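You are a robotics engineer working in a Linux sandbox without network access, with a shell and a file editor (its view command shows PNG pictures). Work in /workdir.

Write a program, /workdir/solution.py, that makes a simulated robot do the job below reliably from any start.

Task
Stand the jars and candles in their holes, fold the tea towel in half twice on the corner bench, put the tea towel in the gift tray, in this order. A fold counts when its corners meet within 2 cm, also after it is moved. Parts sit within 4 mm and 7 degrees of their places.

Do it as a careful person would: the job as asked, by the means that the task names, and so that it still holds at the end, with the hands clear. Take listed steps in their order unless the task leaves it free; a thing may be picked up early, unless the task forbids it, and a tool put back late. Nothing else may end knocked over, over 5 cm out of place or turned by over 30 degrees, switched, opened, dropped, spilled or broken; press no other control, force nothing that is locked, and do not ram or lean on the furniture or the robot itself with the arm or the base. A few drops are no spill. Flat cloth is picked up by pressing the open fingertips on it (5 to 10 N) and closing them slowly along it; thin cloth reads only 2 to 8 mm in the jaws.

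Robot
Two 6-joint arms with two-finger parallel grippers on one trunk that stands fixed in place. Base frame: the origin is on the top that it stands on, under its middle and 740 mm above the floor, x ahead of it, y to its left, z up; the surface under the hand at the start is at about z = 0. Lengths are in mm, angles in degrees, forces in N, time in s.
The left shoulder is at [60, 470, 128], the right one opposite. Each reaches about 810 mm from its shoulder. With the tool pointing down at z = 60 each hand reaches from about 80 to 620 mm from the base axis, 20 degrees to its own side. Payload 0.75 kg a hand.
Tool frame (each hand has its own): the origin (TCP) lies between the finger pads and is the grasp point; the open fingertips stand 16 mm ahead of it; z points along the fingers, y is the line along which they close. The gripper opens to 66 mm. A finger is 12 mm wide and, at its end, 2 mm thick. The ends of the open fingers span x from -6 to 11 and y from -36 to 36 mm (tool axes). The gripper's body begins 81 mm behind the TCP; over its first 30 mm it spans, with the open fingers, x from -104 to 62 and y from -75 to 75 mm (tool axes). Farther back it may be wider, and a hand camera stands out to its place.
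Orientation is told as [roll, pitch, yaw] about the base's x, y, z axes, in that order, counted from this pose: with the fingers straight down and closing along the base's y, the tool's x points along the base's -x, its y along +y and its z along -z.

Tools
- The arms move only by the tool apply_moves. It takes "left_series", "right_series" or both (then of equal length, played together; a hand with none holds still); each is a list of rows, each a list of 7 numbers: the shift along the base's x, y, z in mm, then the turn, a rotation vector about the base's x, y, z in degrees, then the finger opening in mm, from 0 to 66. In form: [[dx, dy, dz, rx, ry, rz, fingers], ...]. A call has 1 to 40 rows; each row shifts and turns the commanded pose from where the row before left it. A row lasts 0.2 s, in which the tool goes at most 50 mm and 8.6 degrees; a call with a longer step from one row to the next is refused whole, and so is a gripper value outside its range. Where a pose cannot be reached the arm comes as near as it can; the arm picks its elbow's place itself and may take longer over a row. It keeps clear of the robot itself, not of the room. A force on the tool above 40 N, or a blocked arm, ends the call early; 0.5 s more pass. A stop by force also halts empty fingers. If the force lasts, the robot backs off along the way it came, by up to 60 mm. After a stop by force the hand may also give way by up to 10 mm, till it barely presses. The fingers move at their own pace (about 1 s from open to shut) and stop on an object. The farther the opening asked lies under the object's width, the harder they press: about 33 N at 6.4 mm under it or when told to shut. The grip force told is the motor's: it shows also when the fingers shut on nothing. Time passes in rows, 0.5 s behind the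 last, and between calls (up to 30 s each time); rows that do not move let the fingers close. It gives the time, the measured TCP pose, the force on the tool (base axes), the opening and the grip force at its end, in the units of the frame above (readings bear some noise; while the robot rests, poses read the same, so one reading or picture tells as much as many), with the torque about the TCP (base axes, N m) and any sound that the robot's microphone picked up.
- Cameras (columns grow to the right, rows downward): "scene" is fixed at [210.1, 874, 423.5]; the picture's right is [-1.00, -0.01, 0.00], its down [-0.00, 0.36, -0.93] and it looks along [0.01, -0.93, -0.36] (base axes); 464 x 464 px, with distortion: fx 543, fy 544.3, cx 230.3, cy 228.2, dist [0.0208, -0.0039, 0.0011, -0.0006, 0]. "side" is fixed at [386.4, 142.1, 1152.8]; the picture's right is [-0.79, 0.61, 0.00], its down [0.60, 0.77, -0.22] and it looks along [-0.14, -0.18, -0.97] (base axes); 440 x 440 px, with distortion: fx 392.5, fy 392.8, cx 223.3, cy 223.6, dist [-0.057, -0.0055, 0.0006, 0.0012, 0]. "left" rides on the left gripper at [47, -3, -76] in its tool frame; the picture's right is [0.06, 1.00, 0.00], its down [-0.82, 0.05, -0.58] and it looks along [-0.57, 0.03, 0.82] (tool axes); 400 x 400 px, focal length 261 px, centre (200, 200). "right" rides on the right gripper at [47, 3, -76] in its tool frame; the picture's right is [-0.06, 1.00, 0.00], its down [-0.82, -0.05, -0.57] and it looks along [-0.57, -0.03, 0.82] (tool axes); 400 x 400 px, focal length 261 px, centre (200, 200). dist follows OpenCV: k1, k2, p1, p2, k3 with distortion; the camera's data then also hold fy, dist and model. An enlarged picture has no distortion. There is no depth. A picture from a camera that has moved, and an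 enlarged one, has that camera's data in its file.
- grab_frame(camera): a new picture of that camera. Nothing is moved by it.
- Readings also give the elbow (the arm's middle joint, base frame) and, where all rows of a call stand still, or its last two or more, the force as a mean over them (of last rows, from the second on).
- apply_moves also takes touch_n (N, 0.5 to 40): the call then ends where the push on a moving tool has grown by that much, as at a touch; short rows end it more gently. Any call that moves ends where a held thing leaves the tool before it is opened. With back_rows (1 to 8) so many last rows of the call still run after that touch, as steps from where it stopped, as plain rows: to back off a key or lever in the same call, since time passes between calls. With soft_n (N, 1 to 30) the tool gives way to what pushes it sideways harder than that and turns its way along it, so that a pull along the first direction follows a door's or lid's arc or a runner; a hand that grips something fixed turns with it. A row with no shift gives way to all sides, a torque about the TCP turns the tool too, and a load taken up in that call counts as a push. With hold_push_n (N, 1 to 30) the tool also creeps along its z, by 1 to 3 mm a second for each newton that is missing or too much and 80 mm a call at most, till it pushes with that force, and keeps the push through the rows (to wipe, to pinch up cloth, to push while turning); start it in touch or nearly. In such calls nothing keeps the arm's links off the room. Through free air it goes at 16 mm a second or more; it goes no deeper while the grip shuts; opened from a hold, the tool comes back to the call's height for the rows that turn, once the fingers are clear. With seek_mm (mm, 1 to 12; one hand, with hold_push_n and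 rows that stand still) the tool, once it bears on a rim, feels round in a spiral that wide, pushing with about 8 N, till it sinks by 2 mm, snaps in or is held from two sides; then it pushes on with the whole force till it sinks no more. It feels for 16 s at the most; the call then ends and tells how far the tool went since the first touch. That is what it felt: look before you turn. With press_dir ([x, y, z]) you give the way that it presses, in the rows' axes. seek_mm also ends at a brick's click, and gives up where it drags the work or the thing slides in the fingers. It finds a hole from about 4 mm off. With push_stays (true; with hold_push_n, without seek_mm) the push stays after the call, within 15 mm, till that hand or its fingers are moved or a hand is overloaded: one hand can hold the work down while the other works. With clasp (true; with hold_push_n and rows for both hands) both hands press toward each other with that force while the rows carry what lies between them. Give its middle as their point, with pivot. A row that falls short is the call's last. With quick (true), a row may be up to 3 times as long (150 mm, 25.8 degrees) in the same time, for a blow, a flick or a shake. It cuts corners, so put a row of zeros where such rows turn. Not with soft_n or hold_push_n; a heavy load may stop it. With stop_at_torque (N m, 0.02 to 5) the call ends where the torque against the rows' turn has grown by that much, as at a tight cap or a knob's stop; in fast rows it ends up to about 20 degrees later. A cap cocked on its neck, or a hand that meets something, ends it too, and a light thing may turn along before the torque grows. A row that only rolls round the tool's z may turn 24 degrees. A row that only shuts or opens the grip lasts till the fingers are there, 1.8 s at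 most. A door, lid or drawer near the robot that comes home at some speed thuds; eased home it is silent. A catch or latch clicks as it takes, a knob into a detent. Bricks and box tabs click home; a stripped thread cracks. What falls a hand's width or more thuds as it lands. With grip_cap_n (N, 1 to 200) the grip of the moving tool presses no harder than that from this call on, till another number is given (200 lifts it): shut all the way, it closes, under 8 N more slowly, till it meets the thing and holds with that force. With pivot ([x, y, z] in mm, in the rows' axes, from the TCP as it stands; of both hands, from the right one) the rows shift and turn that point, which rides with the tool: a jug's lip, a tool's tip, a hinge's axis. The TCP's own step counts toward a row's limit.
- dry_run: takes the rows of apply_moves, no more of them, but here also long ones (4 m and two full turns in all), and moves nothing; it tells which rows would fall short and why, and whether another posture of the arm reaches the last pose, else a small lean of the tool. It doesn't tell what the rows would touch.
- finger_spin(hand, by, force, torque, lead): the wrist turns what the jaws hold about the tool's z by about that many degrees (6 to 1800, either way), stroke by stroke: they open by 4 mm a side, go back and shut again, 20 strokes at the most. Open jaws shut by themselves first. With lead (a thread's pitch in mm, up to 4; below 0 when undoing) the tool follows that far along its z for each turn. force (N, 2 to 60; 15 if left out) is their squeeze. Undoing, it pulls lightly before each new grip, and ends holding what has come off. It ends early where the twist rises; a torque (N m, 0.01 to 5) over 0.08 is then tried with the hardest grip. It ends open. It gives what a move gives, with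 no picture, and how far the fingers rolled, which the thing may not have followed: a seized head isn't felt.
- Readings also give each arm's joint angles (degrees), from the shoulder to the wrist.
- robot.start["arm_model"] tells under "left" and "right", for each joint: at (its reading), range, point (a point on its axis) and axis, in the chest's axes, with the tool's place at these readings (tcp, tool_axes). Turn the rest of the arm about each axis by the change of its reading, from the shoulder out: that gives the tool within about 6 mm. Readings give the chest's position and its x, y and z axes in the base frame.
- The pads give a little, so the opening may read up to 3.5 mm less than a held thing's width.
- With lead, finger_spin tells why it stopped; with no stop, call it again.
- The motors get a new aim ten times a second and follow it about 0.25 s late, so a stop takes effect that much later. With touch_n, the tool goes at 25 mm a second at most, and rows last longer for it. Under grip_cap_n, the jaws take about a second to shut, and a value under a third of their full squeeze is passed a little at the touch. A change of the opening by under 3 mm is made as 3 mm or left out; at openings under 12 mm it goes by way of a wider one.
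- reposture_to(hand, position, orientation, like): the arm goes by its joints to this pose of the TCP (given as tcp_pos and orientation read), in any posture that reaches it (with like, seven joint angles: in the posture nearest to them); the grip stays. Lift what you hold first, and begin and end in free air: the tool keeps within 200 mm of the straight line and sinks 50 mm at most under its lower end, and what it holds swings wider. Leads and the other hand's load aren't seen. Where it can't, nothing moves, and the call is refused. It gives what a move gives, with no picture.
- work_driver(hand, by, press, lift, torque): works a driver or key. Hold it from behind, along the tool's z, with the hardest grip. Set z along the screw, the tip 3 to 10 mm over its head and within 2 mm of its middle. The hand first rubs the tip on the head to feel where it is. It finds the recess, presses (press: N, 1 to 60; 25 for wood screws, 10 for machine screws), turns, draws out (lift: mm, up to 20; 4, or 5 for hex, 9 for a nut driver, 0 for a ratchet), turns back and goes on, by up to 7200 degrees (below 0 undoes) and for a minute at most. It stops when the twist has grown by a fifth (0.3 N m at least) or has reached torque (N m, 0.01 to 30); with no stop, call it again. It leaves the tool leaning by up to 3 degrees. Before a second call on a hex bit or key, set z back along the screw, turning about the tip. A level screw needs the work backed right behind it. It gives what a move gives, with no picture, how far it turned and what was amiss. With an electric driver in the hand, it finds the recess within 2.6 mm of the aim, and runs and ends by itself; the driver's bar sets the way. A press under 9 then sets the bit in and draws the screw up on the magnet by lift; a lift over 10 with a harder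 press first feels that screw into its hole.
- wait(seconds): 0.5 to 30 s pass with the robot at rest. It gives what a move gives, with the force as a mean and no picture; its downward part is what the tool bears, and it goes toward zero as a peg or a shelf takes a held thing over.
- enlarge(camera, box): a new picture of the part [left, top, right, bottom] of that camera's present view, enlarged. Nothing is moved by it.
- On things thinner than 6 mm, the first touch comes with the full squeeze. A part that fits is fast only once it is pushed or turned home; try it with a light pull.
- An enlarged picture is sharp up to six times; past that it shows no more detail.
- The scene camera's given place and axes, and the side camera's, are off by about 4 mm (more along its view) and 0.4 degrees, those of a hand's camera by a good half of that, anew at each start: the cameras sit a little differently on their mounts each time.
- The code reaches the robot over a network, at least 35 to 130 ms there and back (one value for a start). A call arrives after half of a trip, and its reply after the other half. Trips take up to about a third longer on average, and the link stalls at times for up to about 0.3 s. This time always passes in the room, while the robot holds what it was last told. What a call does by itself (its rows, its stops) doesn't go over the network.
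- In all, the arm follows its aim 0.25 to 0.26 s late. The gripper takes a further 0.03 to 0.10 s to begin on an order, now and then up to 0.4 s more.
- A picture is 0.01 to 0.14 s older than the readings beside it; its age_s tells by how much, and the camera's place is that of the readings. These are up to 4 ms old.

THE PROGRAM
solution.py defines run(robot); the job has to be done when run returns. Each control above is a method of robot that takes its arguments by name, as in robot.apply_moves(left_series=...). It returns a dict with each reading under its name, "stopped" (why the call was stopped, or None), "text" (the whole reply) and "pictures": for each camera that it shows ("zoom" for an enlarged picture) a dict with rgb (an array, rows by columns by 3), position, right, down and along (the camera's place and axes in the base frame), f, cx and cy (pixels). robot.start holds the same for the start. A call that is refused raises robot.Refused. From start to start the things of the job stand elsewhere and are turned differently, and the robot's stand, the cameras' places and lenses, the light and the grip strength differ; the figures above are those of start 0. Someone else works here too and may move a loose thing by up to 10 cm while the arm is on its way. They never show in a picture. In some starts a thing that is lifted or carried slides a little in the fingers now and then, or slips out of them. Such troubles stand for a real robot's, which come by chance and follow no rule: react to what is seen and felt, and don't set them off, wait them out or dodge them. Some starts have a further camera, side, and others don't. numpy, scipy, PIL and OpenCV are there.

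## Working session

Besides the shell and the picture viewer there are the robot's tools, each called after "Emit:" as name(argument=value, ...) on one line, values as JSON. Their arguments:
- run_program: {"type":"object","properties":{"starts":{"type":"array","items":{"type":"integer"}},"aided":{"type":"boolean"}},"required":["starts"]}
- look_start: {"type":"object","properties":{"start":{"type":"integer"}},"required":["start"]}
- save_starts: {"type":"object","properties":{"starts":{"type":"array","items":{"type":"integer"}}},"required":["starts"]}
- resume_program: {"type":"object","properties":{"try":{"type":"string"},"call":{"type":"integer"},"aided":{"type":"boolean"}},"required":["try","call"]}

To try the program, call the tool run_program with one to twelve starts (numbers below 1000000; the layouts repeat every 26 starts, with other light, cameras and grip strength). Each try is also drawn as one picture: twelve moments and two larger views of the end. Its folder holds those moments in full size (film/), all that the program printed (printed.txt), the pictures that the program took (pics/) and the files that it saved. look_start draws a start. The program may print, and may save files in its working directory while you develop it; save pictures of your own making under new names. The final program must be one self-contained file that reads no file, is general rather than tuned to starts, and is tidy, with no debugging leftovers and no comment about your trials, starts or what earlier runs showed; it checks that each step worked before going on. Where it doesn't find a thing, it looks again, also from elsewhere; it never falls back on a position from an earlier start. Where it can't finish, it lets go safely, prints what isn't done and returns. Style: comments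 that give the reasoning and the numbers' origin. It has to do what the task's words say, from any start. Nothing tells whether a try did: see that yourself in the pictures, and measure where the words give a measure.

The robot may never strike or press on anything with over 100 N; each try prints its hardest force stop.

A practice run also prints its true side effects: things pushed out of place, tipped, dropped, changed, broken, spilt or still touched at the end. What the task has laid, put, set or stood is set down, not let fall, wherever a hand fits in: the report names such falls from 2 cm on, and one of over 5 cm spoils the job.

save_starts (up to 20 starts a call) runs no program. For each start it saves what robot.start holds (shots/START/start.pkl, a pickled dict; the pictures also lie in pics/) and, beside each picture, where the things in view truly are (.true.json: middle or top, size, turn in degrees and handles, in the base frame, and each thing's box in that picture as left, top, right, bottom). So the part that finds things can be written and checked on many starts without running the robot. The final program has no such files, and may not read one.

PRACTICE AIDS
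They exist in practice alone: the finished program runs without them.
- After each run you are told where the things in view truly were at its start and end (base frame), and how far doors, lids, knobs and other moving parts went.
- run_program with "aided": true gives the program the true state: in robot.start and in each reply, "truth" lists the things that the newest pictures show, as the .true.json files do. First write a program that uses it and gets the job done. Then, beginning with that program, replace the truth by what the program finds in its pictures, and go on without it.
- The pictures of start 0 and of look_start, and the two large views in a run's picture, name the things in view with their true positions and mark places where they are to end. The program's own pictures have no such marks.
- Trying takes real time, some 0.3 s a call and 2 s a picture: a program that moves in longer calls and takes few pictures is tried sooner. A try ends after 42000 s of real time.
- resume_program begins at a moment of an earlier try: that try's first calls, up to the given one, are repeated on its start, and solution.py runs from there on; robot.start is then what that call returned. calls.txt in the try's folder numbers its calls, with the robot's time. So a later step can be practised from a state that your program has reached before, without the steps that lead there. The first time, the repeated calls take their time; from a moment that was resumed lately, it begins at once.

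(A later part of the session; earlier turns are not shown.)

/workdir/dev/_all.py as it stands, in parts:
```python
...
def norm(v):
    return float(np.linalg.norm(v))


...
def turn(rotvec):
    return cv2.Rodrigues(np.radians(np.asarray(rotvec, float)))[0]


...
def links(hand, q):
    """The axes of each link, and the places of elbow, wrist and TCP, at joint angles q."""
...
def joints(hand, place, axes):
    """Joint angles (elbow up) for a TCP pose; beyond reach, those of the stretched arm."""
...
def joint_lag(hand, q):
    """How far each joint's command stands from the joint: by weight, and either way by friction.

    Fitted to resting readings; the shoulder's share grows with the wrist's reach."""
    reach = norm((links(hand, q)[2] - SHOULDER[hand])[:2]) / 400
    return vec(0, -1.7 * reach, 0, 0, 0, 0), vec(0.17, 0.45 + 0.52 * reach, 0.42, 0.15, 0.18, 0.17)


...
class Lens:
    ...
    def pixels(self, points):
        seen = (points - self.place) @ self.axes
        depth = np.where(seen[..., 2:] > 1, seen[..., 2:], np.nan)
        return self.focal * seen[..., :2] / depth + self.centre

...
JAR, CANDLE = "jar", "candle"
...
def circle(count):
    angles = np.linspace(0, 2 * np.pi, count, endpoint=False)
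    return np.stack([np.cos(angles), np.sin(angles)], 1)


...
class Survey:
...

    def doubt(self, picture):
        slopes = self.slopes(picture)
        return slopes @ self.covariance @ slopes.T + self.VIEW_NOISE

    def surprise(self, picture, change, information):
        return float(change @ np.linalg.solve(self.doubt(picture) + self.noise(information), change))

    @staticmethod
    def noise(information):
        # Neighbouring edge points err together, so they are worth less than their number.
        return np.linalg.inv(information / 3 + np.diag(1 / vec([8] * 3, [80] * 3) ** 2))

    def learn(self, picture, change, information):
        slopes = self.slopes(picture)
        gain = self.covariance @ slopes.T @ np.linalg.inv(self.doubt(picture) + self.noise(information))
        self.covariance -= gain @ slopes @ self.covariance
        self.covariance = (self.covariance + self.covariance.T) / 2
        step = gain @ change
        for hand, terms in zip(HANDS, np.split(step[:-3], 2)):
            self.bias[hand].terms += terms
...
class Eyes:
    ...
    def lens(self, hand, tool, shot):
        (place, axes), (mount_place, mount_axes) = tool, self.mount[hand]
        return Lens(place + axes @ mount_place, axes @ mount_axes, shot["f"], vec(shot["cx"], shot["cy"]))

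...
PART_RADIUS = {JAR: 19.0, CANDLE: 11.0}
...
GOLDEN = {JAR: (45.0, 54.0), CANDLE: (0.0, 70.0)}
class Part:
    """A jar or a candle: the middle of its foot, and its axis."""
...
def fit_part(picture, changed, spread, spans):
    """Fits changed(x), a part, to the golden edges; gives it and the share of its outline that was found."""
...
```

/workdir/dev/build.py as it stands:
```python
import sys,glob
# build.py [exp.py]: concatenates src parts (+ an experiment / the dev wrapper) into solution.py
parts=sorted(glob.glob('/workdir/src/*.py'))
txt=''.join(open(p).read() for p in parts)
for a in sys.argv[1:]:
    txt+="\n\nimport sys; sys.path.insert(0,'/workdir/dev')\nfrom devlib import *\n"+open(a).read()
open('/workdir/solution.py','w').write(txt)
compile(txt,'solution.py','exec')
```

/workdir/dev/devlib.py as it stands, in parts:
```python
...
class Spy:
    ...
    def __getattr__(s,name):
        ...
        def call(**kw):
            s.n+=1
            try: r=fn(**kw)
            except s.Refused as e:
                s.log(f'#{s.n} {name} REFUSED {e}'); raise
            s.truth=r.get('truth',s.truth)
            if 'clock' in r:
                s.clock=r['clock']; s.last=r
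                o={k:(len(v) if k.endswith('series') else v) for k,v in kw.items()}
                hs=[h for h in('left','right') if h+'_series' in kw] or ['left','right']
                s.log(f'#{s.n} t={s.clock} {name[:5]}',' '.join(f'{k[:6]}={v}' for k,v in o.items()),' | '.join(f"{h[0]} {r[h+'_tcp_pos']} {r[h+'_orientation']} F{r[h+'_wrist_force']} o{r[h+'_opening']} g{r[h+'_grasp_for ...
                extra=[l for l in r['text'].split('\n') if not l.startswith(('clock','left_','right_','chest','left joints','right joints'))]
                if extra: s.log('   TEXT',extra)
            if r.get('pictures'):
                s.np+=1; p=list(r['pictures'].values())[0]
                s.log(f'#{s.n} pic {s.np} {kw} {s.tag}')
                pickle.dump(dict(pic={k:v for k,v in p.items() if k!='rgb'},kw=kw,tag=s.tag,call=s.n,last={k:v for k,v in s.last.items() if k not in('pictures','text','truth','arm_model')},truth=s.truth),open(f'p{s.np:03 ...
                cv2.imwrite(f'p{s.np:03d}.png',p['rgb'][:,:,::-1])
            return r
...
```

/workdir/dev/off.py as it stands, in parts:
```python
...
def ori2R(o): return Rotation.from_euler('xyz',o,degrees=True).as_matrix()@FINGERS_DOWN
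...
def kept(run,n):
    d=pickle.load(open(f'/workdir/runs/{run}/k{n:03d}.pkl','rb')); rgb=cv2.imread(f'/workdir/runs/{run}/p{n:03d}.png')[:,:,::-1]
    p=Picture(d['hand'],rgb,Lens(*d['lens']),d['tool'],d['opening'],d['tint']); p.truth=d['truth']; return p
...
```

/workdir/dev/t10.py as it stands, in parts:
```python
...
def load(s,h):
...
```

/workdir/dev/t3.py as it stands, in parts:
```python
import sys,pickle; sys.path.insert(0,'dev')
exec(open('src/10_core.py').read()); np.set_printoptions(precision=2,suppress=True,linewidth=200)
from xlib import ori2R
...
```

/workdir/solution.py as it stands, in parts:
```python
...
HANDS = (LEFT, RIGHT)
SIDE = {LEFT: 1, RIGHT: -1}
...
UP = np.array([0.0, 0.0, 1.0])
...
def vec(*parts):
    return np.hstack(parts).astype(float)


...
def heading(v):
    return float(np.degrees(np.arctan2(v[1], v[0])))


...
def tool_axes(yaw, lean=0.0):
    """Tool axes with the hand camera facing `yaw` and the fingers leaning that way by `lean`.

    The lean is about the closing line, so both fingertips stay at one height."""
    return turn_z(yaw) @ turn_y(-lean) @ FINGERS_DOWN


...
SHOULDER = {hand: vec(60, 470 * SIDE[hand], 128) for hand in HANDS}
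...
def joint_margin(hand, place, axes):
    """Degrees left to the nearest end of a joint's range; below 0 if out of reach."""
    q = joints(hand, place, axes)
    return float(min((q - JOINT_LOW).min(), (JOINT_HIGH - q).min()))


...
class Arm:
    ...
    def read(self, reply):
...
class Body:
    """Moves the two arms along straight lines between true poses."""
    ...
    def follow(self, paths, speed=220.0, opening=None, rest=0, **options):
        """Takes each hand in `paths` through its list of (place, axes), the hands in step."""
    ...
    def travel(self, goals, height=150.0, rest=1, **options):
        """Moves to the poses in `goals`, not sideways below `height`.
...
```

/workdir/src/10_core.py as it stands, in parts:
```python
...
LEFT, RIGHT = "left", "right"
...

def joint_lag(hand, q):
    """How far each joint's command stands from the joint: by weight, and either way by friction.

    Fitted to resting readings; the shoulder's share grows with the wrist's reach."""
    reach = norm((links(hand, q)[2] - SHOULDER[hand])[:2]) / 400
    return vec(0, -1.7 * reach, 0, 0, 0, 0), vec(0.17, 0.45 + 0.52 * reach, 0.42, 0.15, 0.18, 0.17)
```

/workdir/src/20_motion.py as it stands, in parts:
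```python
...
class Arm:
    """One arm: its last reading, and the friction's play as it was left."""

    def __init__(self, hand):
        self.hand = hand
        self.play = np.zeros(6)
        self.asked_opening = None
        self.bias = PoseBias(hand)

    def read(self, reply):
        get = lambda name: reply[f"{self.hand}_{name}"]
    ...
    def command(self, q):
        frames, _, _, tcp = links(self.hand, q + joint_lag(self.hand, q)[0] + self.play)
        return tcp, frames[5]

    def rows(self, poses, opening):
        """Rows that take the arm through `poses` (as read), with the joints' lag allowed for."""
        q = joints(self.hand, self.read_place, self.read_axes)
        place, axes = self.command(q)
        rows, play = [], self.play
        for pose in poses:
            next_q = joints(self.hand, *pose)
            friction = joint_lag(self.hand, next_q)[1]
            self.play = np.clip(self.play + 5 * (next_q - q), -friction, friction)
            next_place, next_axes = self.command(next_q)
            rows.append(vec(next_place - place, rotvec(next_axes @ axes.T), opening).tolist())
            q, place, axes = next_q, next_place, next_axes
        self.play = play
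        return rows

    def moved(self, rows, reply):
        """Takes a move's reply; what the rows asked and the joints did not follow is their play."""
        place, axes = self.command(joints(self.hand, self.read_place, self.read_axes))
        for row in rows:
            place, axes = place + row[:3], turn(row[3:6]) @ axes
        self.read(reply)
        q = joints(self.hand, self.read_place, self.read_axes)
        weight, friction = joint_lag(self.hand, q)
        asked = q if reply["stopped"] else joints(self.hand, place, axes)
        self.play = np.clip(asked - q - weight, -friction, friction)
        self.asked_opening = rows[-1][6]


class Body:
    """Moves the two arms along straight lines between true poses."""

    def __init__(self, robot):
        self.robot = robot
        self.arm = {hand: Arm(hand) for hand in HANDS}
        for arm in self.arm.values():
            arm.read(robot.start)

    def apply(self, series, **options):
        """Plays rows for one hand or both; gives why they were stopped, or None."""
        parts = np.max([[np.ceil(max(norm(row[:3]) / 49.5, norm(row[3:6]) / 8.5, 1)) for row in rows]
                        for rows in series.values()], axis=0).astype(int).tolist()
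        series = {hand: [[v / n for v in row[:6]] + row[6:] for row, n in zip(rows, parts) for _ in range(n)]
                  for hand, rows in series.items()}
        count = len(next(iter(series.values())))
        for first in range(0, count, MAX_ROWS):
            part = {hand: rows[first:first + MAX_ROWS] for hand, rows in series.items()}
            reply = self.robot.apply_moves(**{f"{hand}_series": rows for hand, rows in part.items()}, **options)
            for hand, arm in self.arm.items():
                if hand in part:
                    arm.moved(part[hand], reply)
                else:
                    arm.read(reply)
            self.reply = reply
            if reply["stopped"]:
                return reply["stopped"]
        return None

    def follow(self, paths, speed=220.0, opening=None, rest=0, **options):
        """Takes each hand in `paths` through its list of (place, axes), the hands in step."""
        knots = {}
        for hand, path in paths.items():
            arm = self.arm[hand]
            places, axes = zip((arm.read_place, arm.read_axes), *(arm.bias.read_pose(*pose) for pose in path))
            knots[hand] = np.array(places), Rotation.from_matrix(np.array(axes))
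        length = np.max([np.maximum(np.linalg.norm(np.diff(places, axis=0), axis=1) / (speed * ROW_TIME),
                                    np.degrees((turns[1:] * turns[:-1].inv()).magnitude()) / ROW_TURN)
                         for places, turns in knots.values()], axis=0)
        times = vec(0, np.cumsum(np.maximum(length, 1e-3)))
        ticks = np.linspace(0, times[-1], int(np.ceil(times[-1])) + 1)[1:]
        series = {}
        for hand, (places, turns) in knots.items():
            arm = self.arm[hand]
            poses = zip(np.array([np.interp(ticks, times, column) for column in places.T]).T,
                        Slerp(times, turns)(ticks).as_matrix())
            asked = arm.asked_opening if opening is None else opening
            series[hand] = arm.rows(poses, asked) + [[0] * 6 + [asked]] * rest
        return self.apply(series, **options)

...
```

View /workdir/viz/a.png

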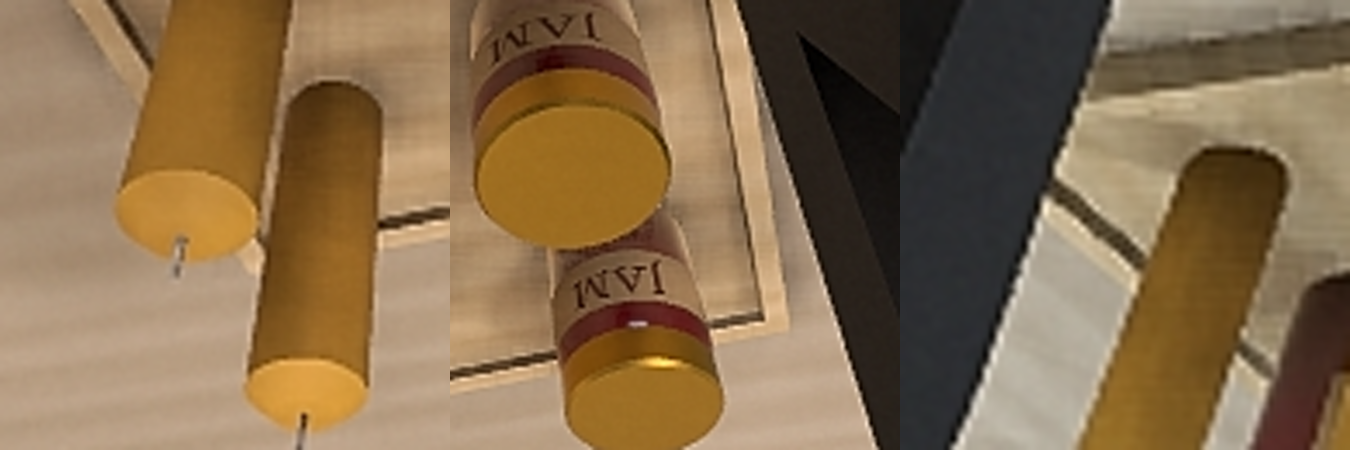

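```bash
cd /workdir; d=runs/027_start6; ls $d | grep -v "^[kp][0-9]"; sed -n 60,64p $d/calls.txt | cut -c1-300; grep -n -B8 "^pick left jar" $d/log.txt | head -20 | cut -c1-200; ls runs/016_start2 runs/016_start4 | grep -v "^[kp][0-9]"; cat dev/t13.py dev/t12.py | head -40
```

```text
cal.pkl
calls.txt
film
film.png
log.txt
pics
printed.txt
solution.py
60 103.1 s apply_moves
61 104.3 s apply_moves
62 106.0 s apply_moves
63 107.7 s apply_moves
64 107.8 s grab_frame
60-#56 t=99.4 apply left_s=7 l [351.8, 308.8, 290.0] [-0.5, 16.4, -42.1] F[-4.0, 3.0, -3.7] o66.0 g0.1
61-#57 pic 20 {'camera': 'left'} board
62-#58 t=101.6 apply left_s=7 l [309.4, 249.4, 105.0] [1.9, 0.3, -42.1] F[-0.3, -0.1, 1.6] o66.0 g0.1
63-#59 pic 21 {'camera': 'left'} hover jar
64-#60 t=103.1 apply left_s=4 l [310.5, 253.9, 75.9] [1.9, 0.9, -42.6] F[-0.3, -1.0, 2.3] o58.1 g0.1
65-#61 t=104.3 apply left_s=3 l [307.9, 252.3, 36.5] [1.8, 0.8, -42.6] F[0.1, -0.7, 1.9] o58.1 g0.0
66-#62 t=106.0 apply left_s=1 l [307.7, 252.3, 35.9] [1.8, 0.9, -42.6] F[0.7, -1.3, 12.5] o35.7 g32.6
67-#63 t=107.7 apply left_s=5 l [309.5, 252.5, 106.7] [1.9, 0.8, -42.5] F[0.5, -1.1, -3.1] o35.7 g32.4
68:pick left jar [-2.1  0.8 -8.4] 35.7 32.4
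--
130-#118 t=210.2 apply left_s=7 l [352.1, 307.8, 291.9] [-0.8, 16.1, -41.7] F[-4.5, 2.4, -4.4] o66.0 g0.0
131-#119 pic 36 {'camera': 'left'} board
132-#120 t=212.4 apply left_s=7 l [443.0, 204.4, 105.2] [2.0, 0.1, -31.9] F[0.8, -0.9, 1.6] o66.0 g0.0
133-#121 pic 37 {'camera': 'left'} hover jar
134-#122 t=213.9 apply left_s=4 l [445.3, 211.1, 75.1] [1.9, 0.6, -31.8] F[-0.3, -0.1, 2.1] o58.1 g0.0
135-#123 t=215.1 apply left_s=3 l [446.4, 211.0, 35.2] [2.0, 0.7, -32.3] F[0.2, -0.2, 1.5] o58.1 g0.0
136-#124 t=216.3 apply left_s=1 l [446.3, 211.3, 34.2] [1.9, 0.8, -32.3] F[1.2, -1.1, 8.7] o36.0 g33.0
137-#125 t=217.9 apply left_s=5 l [443.5, 213.8, 103.1] [2.1, 1.1, -32.0] F[3.2, -1.5, -3.0] o36.0 g33.0
138:pick left jar [ 0.1  0.7 -9.5] 36.0 33.0
--
runs/016_start2:
calls.txt
film
film.png
pics
printed.txt
servo.pkl
solution.py

runs/016_start4:
calls.txt
film
film.png
pics
printed.txt
servo.pkl
solution.py
exec(open('/workdir/dev/off.py').read())
plan=Plan((80,-130),(530,220),1.0); rows=[]
ps=[kept('025_start2',n) for n in range(1,7)]
g=lambda a,lo,hi:cv2.cvtColor(np.clip((a-lo)/(hi-lo)*255,0,255).astype(np.uint8),cv2.COLOR_GRAY2BGR)
rows.append(np.hstack([plan_rgb(p,plan) for p in ps[:3]])); rows.append(np.hstack([plan_rgb(p,plan) for p in ps[3:]]))
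rows.append(np.hstack([g(plan.draw(p.lens,p.warmth,2),-.25,.15) for p in (ps[0],ps[3],ps[4])]))
cv2.imwrite('/workdir/viz/a.png',np.vstack(rows)); print(towel_truth(ps[0]))
exec(open('/workdir/dev/off.py').read())
Ls=[Lens(*pickle.load(open(f'/workdir/runs/023_start2/l{i}.pkl','rb'))) for i in(1,2,3)]
def tri(obs):
    # line along y: find x,z
    A=[];B=[]
    for i,px in obs:
        r=Ls[i].rays(px); n=unit(vec(r[2],-r[0])); A.append(n); B.append(n@Ls[i].place[[0,2]])
    A=np.array(A); x=np.linalg.lstsq(A,B,rcond=None)[0]; return x,A@x-B
print('wall/shelf',tri([(0,(85,387)),(0,(335,312)),(1,(90,288)),(1,(300,242)),(2,(80,315)),(2,(220,240))]))
for nm,o in (('lamp back',[(1,(120,367)),(1,(330,302)),(2,(100,395)),(2,(268,243))]),('lamp front',[(1,(122,397)),(1,(340,318)),(2,(115,398)),(2,(272,248))]),('front',[(1,(190,398)),(1,(345,333)),(2,(140,398)),(2,(290,243))])): print(nm,tri(o))
```

```bash
cd /workdir; python3 - <<'E'
p='dev/devlib.py'; s=open(p).read()
s=s.replace("""                s.clock=r['clock']; s.last=r
""","""                s.clock=r['clock']; s.last=r
                with open('moves.pkl','ab') as f: pickle.dump((name,kw,{k:v for k,v in r.items() if k not in('pictures','text','truth')}),f)
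""")
open(p,'w').write(s)
E
cat > exp/e5.py <<'E'
def run(robot):
    global b,S
    S=Spy(robot); b=Body(S); rng=np.random.default_rng(1)
    for i in range(10):
        g={}
        for h in HANDS:
            while True:
                p=vec(rng.uniform(200,480),SIDE[h]*rng.uniform(150,400),175); A=tool_axes(heading(p-SHOULDER[h])+rng.uniform(-80,80))
                if joint_margin(h,p,A)>5 and joint_margin(h,p+80*UP,A)>5: break
            g[h]=(p,A)
        b.travel({h:(p+70*UP,A) for h,(p,A) in g.items()},height=250)
        b.follow({h:[(p+40*UP,A)] for h,(p,A) in g.items()},speed=100,rest=1)
        b.follow({h:[(p+10*UP,A)] for h,(p,A) in g.items()},speed=60,rest=1)
        b.follow({h:[(p,A)] for h,(p,A) in g.items()},speed=30,rest=1)
        d=rng.normal(size=3)*[3,3,0]
        b.follow({h:[(p+d,A)] for h,(p,A) in g.items()},speed=30,rest=1)
        b.follow({h:[(p+d+20*UP,A)] for h,(p,A) in g.items()},speed=60,rest=1)
E
python3 dev/build.py exp/e5.py; sed -i 's/^    S=Spy(robot); b=Body(S); rng/    S=Spy(robot); pickle.dump(("start",{},{k:v for k,v in robot.start.items() if k not in("pictures","text","truth","arm_model")}),open("moves.pkl","wb")); b=Body(S); rng/' solution.py
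```

```text
(no output)
```

Emit:
run_program(starts=[6,21,11], aided=true)

```text
start 6: the program ran to its end; ended at 94 s after 60 calls; force stops 0; side effects: none; picture: runs/028_start6/film.png
truly, at the start (base frame, mm): gift tray middle [379.0, -396.0, 12.0], turned -59.0 degrees; jam jar middle [305.0, 254.0, 33.0], turned 93.0 degrees; jam jar middle [442.0, 213.0, 33.0], turned 79.0 degrees; jam jar middle [467.0, 306.0, 33.0], turned -73.0 degrees; beeswax candle middle [336.0, 207.0, 41.0], turned -10.0 degrees; beeswax candle middle [387.0, 246.0, 41.0], turned 18.0 degrees; beeswax candle middle [513.0, 203.0, 35.0], turned -1.0 degrees; tea towel middle [399.0, -33.0, 23.0], its own corners [[426.0, 79.0, 2.0], [348.0, -48.0, 1.0], [391.0, -160.0, 1.0], [483.0, 32.0, 1.0]], 22% lying open; corner bench top [350.0, -72.0, 0.0], turned -90.0 degrees; gift tray top [331.0, -425.0, 6.0], turned -59.0 degrees; plywood goods board middle [380.0, 262.0, 5.0], turned -90.0 degrees; green t-shirt middle [429.0, 460.0, 35.0], its own corners (two of the hem, then the upper outer ends) [[331.0, 438.0, 2.0], [421.0, 425.0, 1.0], [500.0, 389.0, 1.0], [394.0, 558.0, 1.0]], the middle of its top edge [526.0, 499.0, 8.0], 22% lying open
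truly, at the end (base frame, mm): gift tray middle [379.0, -396.0, 12.0], turned -59.0 degrees; jam jar middle [305.0, 254.0, 33.0], turned 93.0 degrees; jam jar middle [442.0, 213.0, 33.0], turned 79.0 degrees; jam jar middle [467.0, 306.0, 33.0], turned -73.0 degrees; beeswax candle middle [336.0, 207.0, 41.0], turned -10.0 degrees; beeswax candle middle [387.0, 246.0, 41.0], turned 18.0 degrees; beeswax candle middle [513.0, 203.0, 35.0], turned -1.0 degrees; tea towel middle [399.0, -33.0, 23.0], its own corners [[426.0, 79.0, 2.0], [348.0, -48.0, 1.0], [391.0, -160.0, 1.0], [483.0, 32.0, 1.0]], 22% lying open; corner bench top [350.0, -72.0, 0.0], turned -90.0 degrees; gift tray top [331.0, -425.0, 6.0], turned -59.0 degrees; plywood goods board middle [380.0, 262.0, 5.0], turned -90.0 degrees; green t-shirt middle [429.0, 460.0, 35.0], its own corners (two of the hem, then the upper outer ends) [[331.0, 438.0, 2.0], [421.0, 425.0, 1.0], [500.0, 389.0, 1.0], [394.0, 558.0, 1.0]], the middle of its top edge [526.0, 499.0, 8.0], 22% lying open

start 21: the program ran to its end; ended at 92 s after 60 calls; force stops 0; side effects: none; picture: runs/028_start21/film.png
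truly, at the start (base frame, mm): gift tray middle [326.0, -363.0, 12.0], turned 108.0 degrees; jam jar middle [289.0, 301.0, 33.0], turned 97.0 degrees; jam jar middle [381.0, 309.0, 33.0], turned -88.0 degrees; jam jar middle [440.0, 326.0, 33.0], turned -110.0 degrees; beeswax candle middle [320.0, 254.0, 41.0], turned -118.0 degrees; beeswax candle middle [384.0, 241.0, 41.0], turned -88.0 degrees; beeswax candle middle [434.0, 222.0, 41.0], turned -12.0 degrees; tea towel middle [475.0, -61.0, 21.0], its own corners [[501.0, 56.0, 2.0], [413.0, -67.0, 1.0], [435.0, -168.0, 1.0], [551.0, -5.0, 1.0]], 24% lying open; corner bench top [350.0, -72.0, 0.0], turned -90.0 degrees; gift tray top [380.0, -346.0, 6.0], turned 108.0 degrees; plywood goods board middle [383.0, 277.0, 5.0], turned -88.0 degrees; green t-shirt middle [428.0, 460.0, 35.0], its own corners (two of the hem, then the upper outer ends) [[331.0, 439.0, 2.0], [421.0, 425.0, 1.0], [500.0, 389.0, 1.0], [394.0, 558.0, 1.0]], the middle of its top edge [526.0, 499.0, 8.0], 22% lying open
truly, at the end (base frame, mm): gift tray middle [326.0, -363.0, 12.0], turned 108.0 degrees; jam jar middle [289.0, 301.0, 33.0], turned 97.0 degrees; jam jar middle [381.0, 309.0, 33.0], turned -88.0 degrees; jam jar middle [440.0, 326.0, 33.0], turned -110.0 degrees; beeswax candle middle [320.0, 254.0, 41.0], turned -118.0 degrees; beeswax candle middle [384.0, 241.0, 41.0], turned -88.0 degrees; beeswax candle middle [434.0, 222.0, 41.0], turned -12.0 degrees; tea towel middle [475.0, -61.0, 21.0], its own corners [[501.0, 56.0, 2.0], [413.0, -67.0, 1.0], [435.0, -168.0, 1.0], [551.0, -5.0, 1.0]], 24% lying open; corner bench top [350.0, -72.0, 0.0], turned -90.0 degrees; gift tray top [380.0, -346.0, 6.0], turned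 108.0 degrees; plywood goods board middle [383.0, 277.0, 5.0], turned -88.0 degrees; green t-shirt middle [428.0, 460.0, 35.0], its own corners (two of the hem, then the upper outer ends) [[331.0, 439.0, 2.0], [421.0, 425.0, 1.0], [500.0, 389.0, 1.0], [394.0, 558.0, 1.0]], the middle of its top edge [526.0, 499.0, 8.0], 22% lying open

start 11: the program ran to its end; ended at 93 s after 60 calls; force stops 0; side effects: none; picture: runs/028_start11/film.png
truly, at the start (base frame, mm): gift tray middle [280.0, -196.0, 12.0], turned 94.0 degrees; jam jar middle [324.0, 343.0, 33.0], turned -112.0 degrees; jam jar middle [383.0, 365.0, 33.0], turned -84.0 degrees; jam jar middle [456.0, 373.0, 33.0], turned -84.0 degrees; beeswax candle middle [316.0, 289.0, 41.0], turned -84.0 degrees; beeswax candle middle [420.0, 282.0, 41.0], turned -140.0 degrees; beeswax candle middle [474.0, 321.0, 41.0], turned -114.0 degrees; tea towel middle [446.0, 49.0, 22.0], its own corners [[461.0, 158.0, 1.0], [396.0, 45.0, 1.0], [433.0, -62.0, 1.0], [525.0, 94.0, 2.0]], 21% lying open; corner bench top [350.0, 28.0, 0.0], turned -90.0 degrees; gift tray top [337.0, -193.0, 6.0], turned 94.0 degrees; plywood goods board middle [386.0, 333.0, 5.0], turned -84.0 degrees
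truly, at the end (base frame, mm): gift tray middle [280.0, -196.0, 12.0], turned 94.0 degrees; jam jar middle [324.0, 343.0, 33.0], turned -112.0 degrees; jam jar middle [383.0, 365.0, 33.0], turned -84.0 degrees; jam jar middle [456.0, 373.0, 33.0], turned -84.0 degrees; beeswax candle middle [316.0, 289.0, 41.0], turned -84.0 degrees; beeswax candle middle [420.0, 282.0, 41.0], turned -140.0 degrees; beeswax candle middle [474.0, 321.0, 41.0], turned -114.0 degrees; tea towel middle [446.0, 49.0, 22.0], its own corners [[461.0, 158.0, 1.0], [396.0, 45.0, 1.0], [433.0, -62.0, 1.0], [525.0, 94.0, 2.0]], 21% lying open; corner bench top [350.0, 28.0, 0.0], turned -90.0 degrees; gift tray top [337.0, -193.0, 6.0], turned 94.0 degrees; plywood goods board middle [386.0, 333.0, 5.0], turned -84.0 degrees; green t-shirt middle [428.0, 560.0, 35.0], its own corners (two of the hem, then the upper outer ends) [[331.0, 539.0, 2.0], [421.0, 525.0, 1.0], [500.0, 489.0, 1.0], [394.0, 658.0, 1.0]], the middle of its top edge [526.0, 599.0, 8.0], 22% lying open
```

```bash
cd /workdir; cat >> dev/off.py <<'E'
def moves(run):
    f=open(f'/workdir/runs/{run}/moves.pkl','rb'); o=[]
    while True:
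        try: o.append(pickle.load(f))
        except EOFError: return o
def jac(h,q):
    fr,el,wr,tcp=links(h,q); s=-SIDE[h]
    ax=[s*fr[0][:,2],fr[1][:,1],fr[2][:,1],s*fr[3][:,2],fr[4][:,1],s*fr[5][:,2]]; pv=[SHOULDER[h]]*2+[el]+[wr]*3
    return np.array([vec(np.cross(a,tcp-p)/1000,a) for a,p in zip(ax,pv)]).T
E
cat > dev/t23.py <<'E'
from off import *
im=np.full((900,1500,3),255,np.uint8); data={}
for ri,run in enumerate(sys.argv[1:]):
  M=moves(run)
  for hi,h in enumerate(HANDS):
    r=M[0][2]; P,A=vec(r[h+'_tcp_pos']),ori2R(r[h+'_orientation']); D=[]
    for name,kw,r in M[1:]:
        qs=[joints(h,P,A)]
        for row in kw[h+'_series']:
            P,A=P+row[:3],turn(row[3:6])@A; qs.append(joints(h,P,A))
        q=joints(h,vec(r[h+'_tcp_pos']),ori2R(r[h+'_orientation']))
        tau=jac(h,q).T@vec(r[h+'_wrist_force'],r[h+'_ft_torque'])
        D.append((np.array(qs),q,tau))
    data[run,h]=D
    for j in range(3):
        o=vec(250*(2*ri+hi)+125,300*j+150)
        cv2.line(im,(int(o[0])-110,int(o[1])),(int(o[0])+110,int(o[1])),(200,)*3); cv2.line(im,(int(o[0]),int(o[1])-140),(int(o[0]),int(o[1])+140),(200,)*3)
        for k,(qs,q,tau) in enumerate(D):
            lag=qs[-1]-q-joint_lag(h,q)[0]
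            cv2.circle(im,tuple((o+[tau[j]*45,-lag[j]*[200,70,150][j]]).astype(int).tolist()),3,[(0,0,0),(255,0,0),(255,150,0),(0,200,0),(255,0,255),(0,0,255)][k%6],-1)
cv2.imwrite('/workdir/viz/a.png',im); pickle.dump(data,open('/workdir/dev/servo2.pkl','wb'))
E
cd dev; python3 t23.py 028_start6 028_start21 028_start11
```

```text
(no output)
```

View /workdir/viz/a.png

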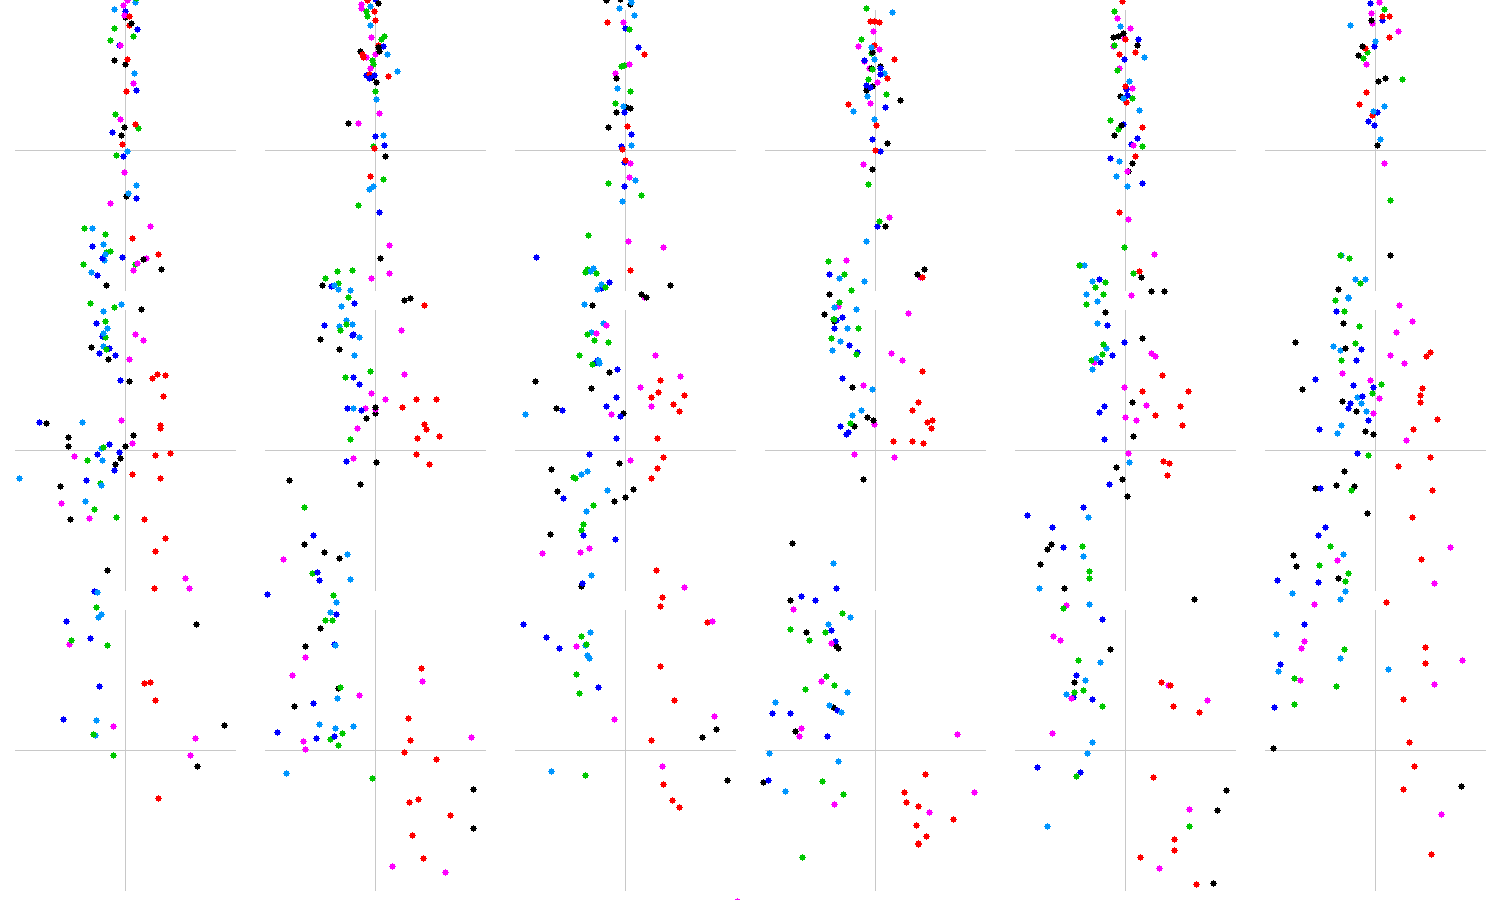

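```bash
cd /workdir/dev; cat > t24.py <<'E'
from off import *
im=np.full((900,1500,3),255,np.uint8); out={}
for ri,run in enumerate(sys.argv[1:]):
  M=moves(run)
  for hi,h in enumerate(HANDS):
    r=M[0][2]; P,A=vec(r[h+'_tcp_pos']),ori2R(r[h+'_orientation']); D=[]; q0=joints(h,P,A); A0=A; C=np.eye(3)
    for name,kw,r in M[1:]:
        for row in kw[h+'_series']: P,C=P+row[:3],turn(row[3:6])@C
        q=joints(h,vec(r[h+'_tcp_pos']),ori2R(r[h+'_orientation']))
        D.append((P,C,q,jac(h,q).T@vec(r[h+'_wrist_force'],r[h+'_ft_torque']),q-q0)); q0=q
    Q=np.array([d[2] for d in D]); dq=np.array([d[4] for d in D]); tau=np.array([d[3] for d in D])
    reach=np.array([norm((links(h,q)[2]-SHOULDER[h])[:2])/400 for q in Q]); k=np.arange(len(D))%6
    def lag(x): return np.array([joints(h,P+x[:3],C@turn(x[3:6])@A0)-q for P,C,q,_,_ in D])
    use=(abs(dq)>.25)&(k>0)[:,None]
    def res(x):
        m=np.sign(dq)*x[6:12]; m[:,1]+=x[12]*reach+x[13]*(reach-1)*np.sign(dq[:,1]); m[:,2]+=x[14]
        return vec(((lag(x)-m)*use).ravel(),x*.003)
    x=least_squares(res,np.zeros(15),loss='soft_l1',f_scale=.1).x; print(run[4:],h[0],'off',x[:6].round(1),'f',x[6:12],'w',x[12:])
    Lg=lag(x); out[run,h]=(Q,dq,tau,reach,Lg)
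    for j in range(3):
        o=vec(250*(2*ri+hi)+125,300*j+150)
        cv2.line(im,(int(o[0])-110,int(o[1])),(int(o[0])+110,int(o[1])),(200,)*3); cv2.line(im,(int(o[0]),int(o[1])-140),(int(o[0]),int(o[1])+140),(200,)*3)
        for i in range(len(D)):
            u=[(reach[i]-1)*200,-(Lg[i,1]+1.5)*60] if j==0 else [tau[i,j]*45,-(Lg[i,j]-(x[12]*reach[i] if j==1 else x[14]))*[200,70,150][j]]
            cv2.circle(im,tuple((o+u).astype(int).tolist()),3,[(0,0,0),(255,0,0),(255,150,0),(0,200,0),(255,0,255),(0,0,255)][i%6],-1)
cv2.imwrite('/workdir/viz/a.png',im); pickle.dump(out,open('/workdir/dev/servo2.pkl','wb'))
E
python3 t24.py 028_start6 028_start21 028_start11
```

```text
start6 l off [-2.2  1.3 11.5 -1.1 -0.7 -0. ] f [0.07 0.89 0.36 0.08 0.14 0.08] w [-1.25  0.38 -0.19]
start6 r off [-0.7 -0.2  7.   0.7 -0.9  0.1] f [0.09 0.8  0.41 0.07 0.19 0.04] w [-1.16  0.58 -0.32]
start21 l off [-0.1  0.3  9.5 -1.  -0.8 -0.1] f [0.1  1.06 0.45 0.09 0.18 0.13] w [-1.    1.25 -0.46]
start21 r off [-1.6 -1.3  5.8  0.6 -0.6 -0.1] f [ 0.17  0.89  0.46 -0.05  0.18  0.12] w [-1.22  1.17 -0.18]
start11 l off [-1.1  0.7  6.5 -0.9 -0.6 -0.1] f [0.1  0.89 0.47 0.02 0.28 0.08] w [-1.05  0.66 -0.42]
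start11 r off [-1.2 -2.  10.5  1.1 -0.7 -0.1] f [0.11 0.93 0.39 0.03 0.23 0.05] w [-1.21  0.45 -0.16]
```

View /workdir/viz/a.png

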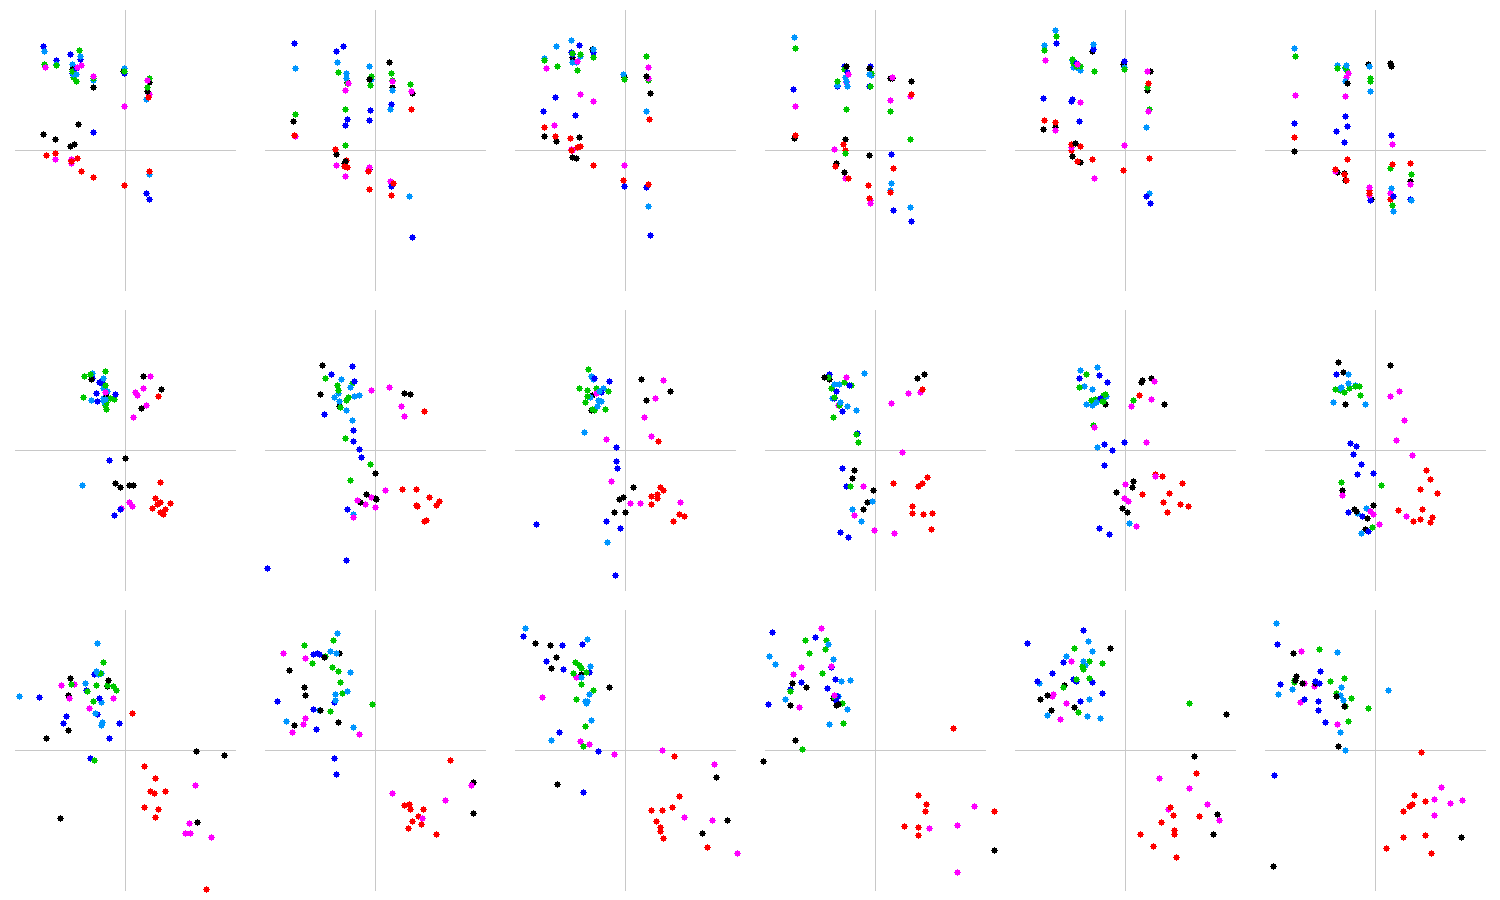

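```bash
cd /workdir/dev; cat > t25.py <<'E'
from off import *
import glob
def load(run,h):
    M=moves(run); r=M[0][2]; g=lambda r:(vec(r[h+'_tcp_pos']),ori2R(r[h+'_orientation']))
    return g(r),[(np.array(kw[h+'_series']),joints(h,*g(r))) for n,kw,r in M[1:]]
data=[(h,)+load(run,h) for run in('028_start6','028_start21','028_start11') for h in HANDS]
def lagm(h,q,p):
    fr,el,wr,tcp=links(h,q); out=fr[0][:,0]; E,W,T=[(v-SHOULDER[h])@out/400 for v in(el,wr,tcp)]
    t1=p[0]*E+p[1]*(W+.3*T)/1.3; t2=(W-E+.3*(T-E))/1.3
    return vec(0,-t1,-p[2]*t2,0,0,0),vec(p[3],p[4]+p[5]*t1,p[6]+p[7]*t2,p[8],p[9],p[10])
def sim(p,kf=True,old=False):
    errs=[]
    for h,(P,A),D in data:
        lag=(lambda q:joint_lag(h,q)) if old else (lambda q:lagm(h,q,p))
        q=joints(h,P,A); play=np.zeros(6); scale=np.ones(6); C=np.zeros((6,2,2)); C[:,0,0]=1; C[:,1,1]=p[14]**2
        for i,(rows,qn) in enumerate(D):
            fr,_,_,P=links(h,q+lag(q)[0]+play); A=fr[5]; qq=q.copy()
            for row in rows:
                P,A=P+row[:3],turn(row[3:6])@A; c=joints(h,P,A); w,f=lag(qq); w,f=lag(np.clip(qq,c-w-f*scale,c-w+f*scale))
                qq=np.clip(qq,c-w-f*scale,c-w+f*scale)
            s=(c-w-qq)/(f*scale); w,f=lag(qn); seen=c-w-qn
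            if i>5: errs.append(links(h,qn)[3]-links(h,qq)[3])
            if old: play=np.clip(seen,-f,f)
            else:
                C[:,0,0]+=(p[11]*f)**2*(abs(qn-q).sum()/20+.1)
                play=seen.copy()
                for j in range(6):
                    moved=abs(qn[j]-q[j])>.08
                    if not(moved and abs(s[j])>.9) and abs(seen[j])<f[j]*scale[j]: continue
                    sg=np.sign(s[j]) if abs(s[j])>.9 else np.sign(seen[j])
                    H=vec(1,sg*f[j]); S=H@C[j]@H+(p[12]*f[j]+p[13])**2; K=C[j]@H/S; d=K*(seen[j]-sg*f[j]*scale[j]); C[j]-=np.outer(K,H@C[j])
                    play[j]-=d[0]; scale[j]=np.clip(scale[j]+d[1],.3,2)
            q=qn
    return np.array(errs)
def rep(E): E=E.reshape(-1,6,3); print('xy',np.sqrt((E[...,:2]**2).sum(2).mean(0)),'z',np.sqrt((E[...,2]**2).mean(0)),'maxz',abs(E[...,2]).max(0))
rep(sim(np.ones(15),old=True))
p=vec(.2,1.05,.4,.1,.2,.6,.3,.15,.06,.2,.08, .1,.15,.02,.25); rep(sim(p))
free=[0,1,2,4,5,6,7,11,12]
def mk(x): q=p.copy(); q[free]=x; return q
x=least_squares(lambda x:sim(mk(x)).ravel(),p[free],diff_step=.1,max_nfev=8,loss='soft_l1').x; print(mk(x)); rep(sim(mk(x)))
E
time python3 t25.py
```

```text
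xy [1.6  1.24 1.1  0.94 1.06 1.2 ] z [1.76 1.66 1.78 1.77 1.76 1.31] maxz [4.4  3.5  4.2  4.08 5.8  3.96]
xy [1.29 1.02 0.93 0.62 0.86 1.  ] z [1.25 1.3  0.99 0.96 0.83 1.24] maxz [3.75 4.45 2.27 2.46 1.95 3.3 ]
[ 0.55  0.85  0.62  0.1   0.47  0.45 -0.5   1.25  0.06  0.2   0.08  0.18  1.4   0.02  0.25]
xy [1.22 1.01 0.89 0.69 0.8  0.9 ] z [1.04 1.08 0.78 0.89 0.72 1.06] maxz [3.39 2.99 2.12 2.36 1.77 2.96]
real	0m37.736s
user	0m36.586s
sys	0m0.049s
```

```bash
cd /workdir; python3 - <<'E'
p='src/10_core.py'; s=open(p).read()
i=s.index('def joint_lag')
s=s[:i]+'''def joint_lag(hand, q):
    """How far each joint's command stands from the joint: by weight, and either way by friction.

    Fitted to resting readings: both grow with the lever of the links that a joint carries."""
    frames, *places = links(hand, q)
    elbow, wrist, tcp = ((place - SHOULDER[hand]) @ frames[0][:, 0] / 400 for place in places)
    outer = 0.77 * wrist + 0.23 * tcp
    sag = vec(0, 0.45 * elbow + 0.9 * outer, 0.55 * (outer - elbow), 0, 0, 0)
    return -sag, vec(0.1, 0.42, 0.1, 0.06, 0.2, 0.08) + vec(0, 0.47, 0.8, 0, 0, 0) * abs(sag)
'''
open(p,'w').write(s)
p='src/20_motion.py'; s=open(p).read()
s=s.replace('''    """One arm: its last reading, and the friction's play as it was left."""
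''','''    """One arm: its last reading, and how far each joint's command stands ahead of it (its play).

    The command itself is never told. For each joint, a Kalman filter over the play and the
    friction's size learns both from where the free arm comes to rest."""
''')
s=s.replace('''        self.play = np.zeros(6)
''','''        self.play, self.friction = np.zeros(6), np.ones(6)
        self.doubt = np.tile(np.diag([1.0, 0.25 ** 2]), (6, 1, 1))
''')
s=s.replace('''            friction = joint_lag(self.hand, next_q)[1]
''','''            friction = joint_lag(self.hand, next_q)[1] * self.friction
''')
i=s.index('    def moved(self'); j=s.index('class Body')
s=s[:i]+'''    def moved(self, rows, reply, bearing):
        """Takes a move's reply; what the rows asked and the joints did not follow is their play."""
        before = expected = joints(self.hand, self.read_place, self.read_axes)
        place, axes = self.command(before)
        for row in rows:
            place, axes = place + row[:3], turn(row[3:6]) @ axes
            asked = joints(self.hand, place, axes)
            weight, friction = joint_lag(self.hand, expected)
            way = np.clip((asked - weight - expected) / (friction * self.friction), -1, 1)
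            expected = asked - weight - way * friction * self.friction
        self.read(reply)
        self.asked_opening = rows[-1][6]
        q = joints(self.hand, self.read_place, self.read_axes)
        weight, friction = joint_lag(self.hand, q)
        self.play = asked - q - weight
        if reply["stopped"]:
            self.play = np.clip(-weight, -friction, friction)
        elif not bearing:
            self.doubt[:, 0, 0] += (0.15 * friction) ** 2 * (abs(q - before).sum() / 20 + 0.1)
            for j in range(6):
                if abs(q[j] - before[j]) > 0.08 and abs(way[j]) > 0.9:
                    self.learn_play(j, np.sign(way[j]) * friction[j])
                elif abs(self.play[j]) > friction[j] * self.friction[j]:
                    self.learn_play(j, np.sign(self.play[j]) * friction[j])

    def learn_play(self, j, edge):
        """Joint j was dragged along, so its play is truly at this edge of the friction's band."""
        slopes, noise = vec(1, edge), (0.3 * abs(edge) + 0.02) ** 2
        surprise = self.play[j] - edge * self.friction[j]
        if surprise ** 2 > 6 * (slopes @ self.doubt[j] @ slopes + noise):
            # The robot has shifted the command by itself, as it does to keep up a push.
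            self.doubt[j, 0, 0] += 25 * surprise ** 2
        gain = self.doubt[j] @ slopes / (slopes @ self.doubt[j] @ slopes + noise)
        self.doubt[j] -= np.outer(gain, slopes @ self.doubt[j])
        self.play[j] -= gain[0] * surprise
        self.friction[j] = np.clip(self.friction[j] + gain[1] * surprise, 0.4, 1.8)


'''+s[j:]
s=s.replace('''    def apply(self, series, **options):
        """Plays rows for one hand or both; gives why they were stopped, or None."""''','''    def apply(self, series, bearing=False, **options):
        """Plays rows for one hand or both; gives why they were stopped, or None.

        `bearing` tells that the move ends against something, which says nothing about friction."""''')
s=s.replace("arm.moved(part[hand], reply)","arm.moved(part[hand], reply, bearing or not self.at_rest(part[hand]))")
s=s.replace('''    def follow(self, paths''','''    @staticmethod
    def at_rest(rows):
        return not any(rows[-1][:6])

    def follow(self, paths''')
s=s.replace("opening=None, rest=0, **options):\n        \"\"\"Takes each","opening=None, rest=1, **options):\n        \"\"\"Takes each")
open(p,'w').write(s)
E
cd dev; cat > t26.py <<'E'
from off import *
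import re
# fit part geometry against hover pictures: radius, golden heights
P=[]
for run in('027_start2','027_start6','027_start21'):
  for l in open(f'/workdir/runs/{run}/log.txt'):
    m=re.match(r'#\d+ pic (\d+) .*\} (hover|board) ?(\w*)',l)
    if m: P.append((run,m[2],kept(run,int(m[1]))))
for kind in(CANDLE,JAR):
  R=[]
  for run,tag,p in P:
    if tag!='hover': continue
    for t in p.truth:
        if t['name']!={JAR:'jam jar',CANDLE:'beeswax candle'}[kind]: continue
        f=vec(t['centre'][:2],t['foot_top_z'][0]); u=p.lens.pixels(f+30*UP)
        if not(40<u[0]<360 and 30<u[1]<300): continue
        def ch(x):
            q=Part(kind,f+vec(x[:2],0)); q.radius=PART_RADIUS[kind]+x[2]; GOLDEN[kind]=(45+x[3],54) if kind==JAR else(0,66+x[3]); ch.x=x; return q
        q,sh=fit_part(p,ch,[6,6,2,6],(12,8,5,4,3,2))
        if sh>.75: R.append((p.hand==LEFT,run=='027_start2',u[1],q.radius,*GOLDEN[kind]))
  R=np.array(R)
  for name,m in(('L near',(R[:,0]>0)&(R[:,2]<170)),('L far',(R[:,0]>0)&(R[:,2]>=170)),('R',R[:,0]==0)):
    print(kind,name,m.sum(),np.median(R[m,3:],axis=0),R[m,3:].std(0))
E
python3 t26.py 2>&1 | grep -v Warn
```

```text
  return _methods._mean(a, axis=axis, dtype=dtype,
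  ret = um.true_divide(
  ret = _var(a, axis=axis, dtype=dtype, out=out, ddof=ddof,
  arrmean = um.true_divide(arrmean, div, out=arrmean,
  ret = um.true_divide(
candle L near 10 [10.93  0.   64.66] [0.13 0.   1.33]
candle L far 6 [10.68  0.   64.53] [0.22 0.   0.94]
candle R 0 [nan nan nan] [nan nan nan]
jar L near 10 [18.01 50.87 54.  ] [0.17 2.21 0.  ]
jar L far 6 [17.74 44.56 54.  ] [0.22 0.18 0.  ]
jar R 9 [18.16 53.63 54.  ] [0.4  0.44 0.  ]
```

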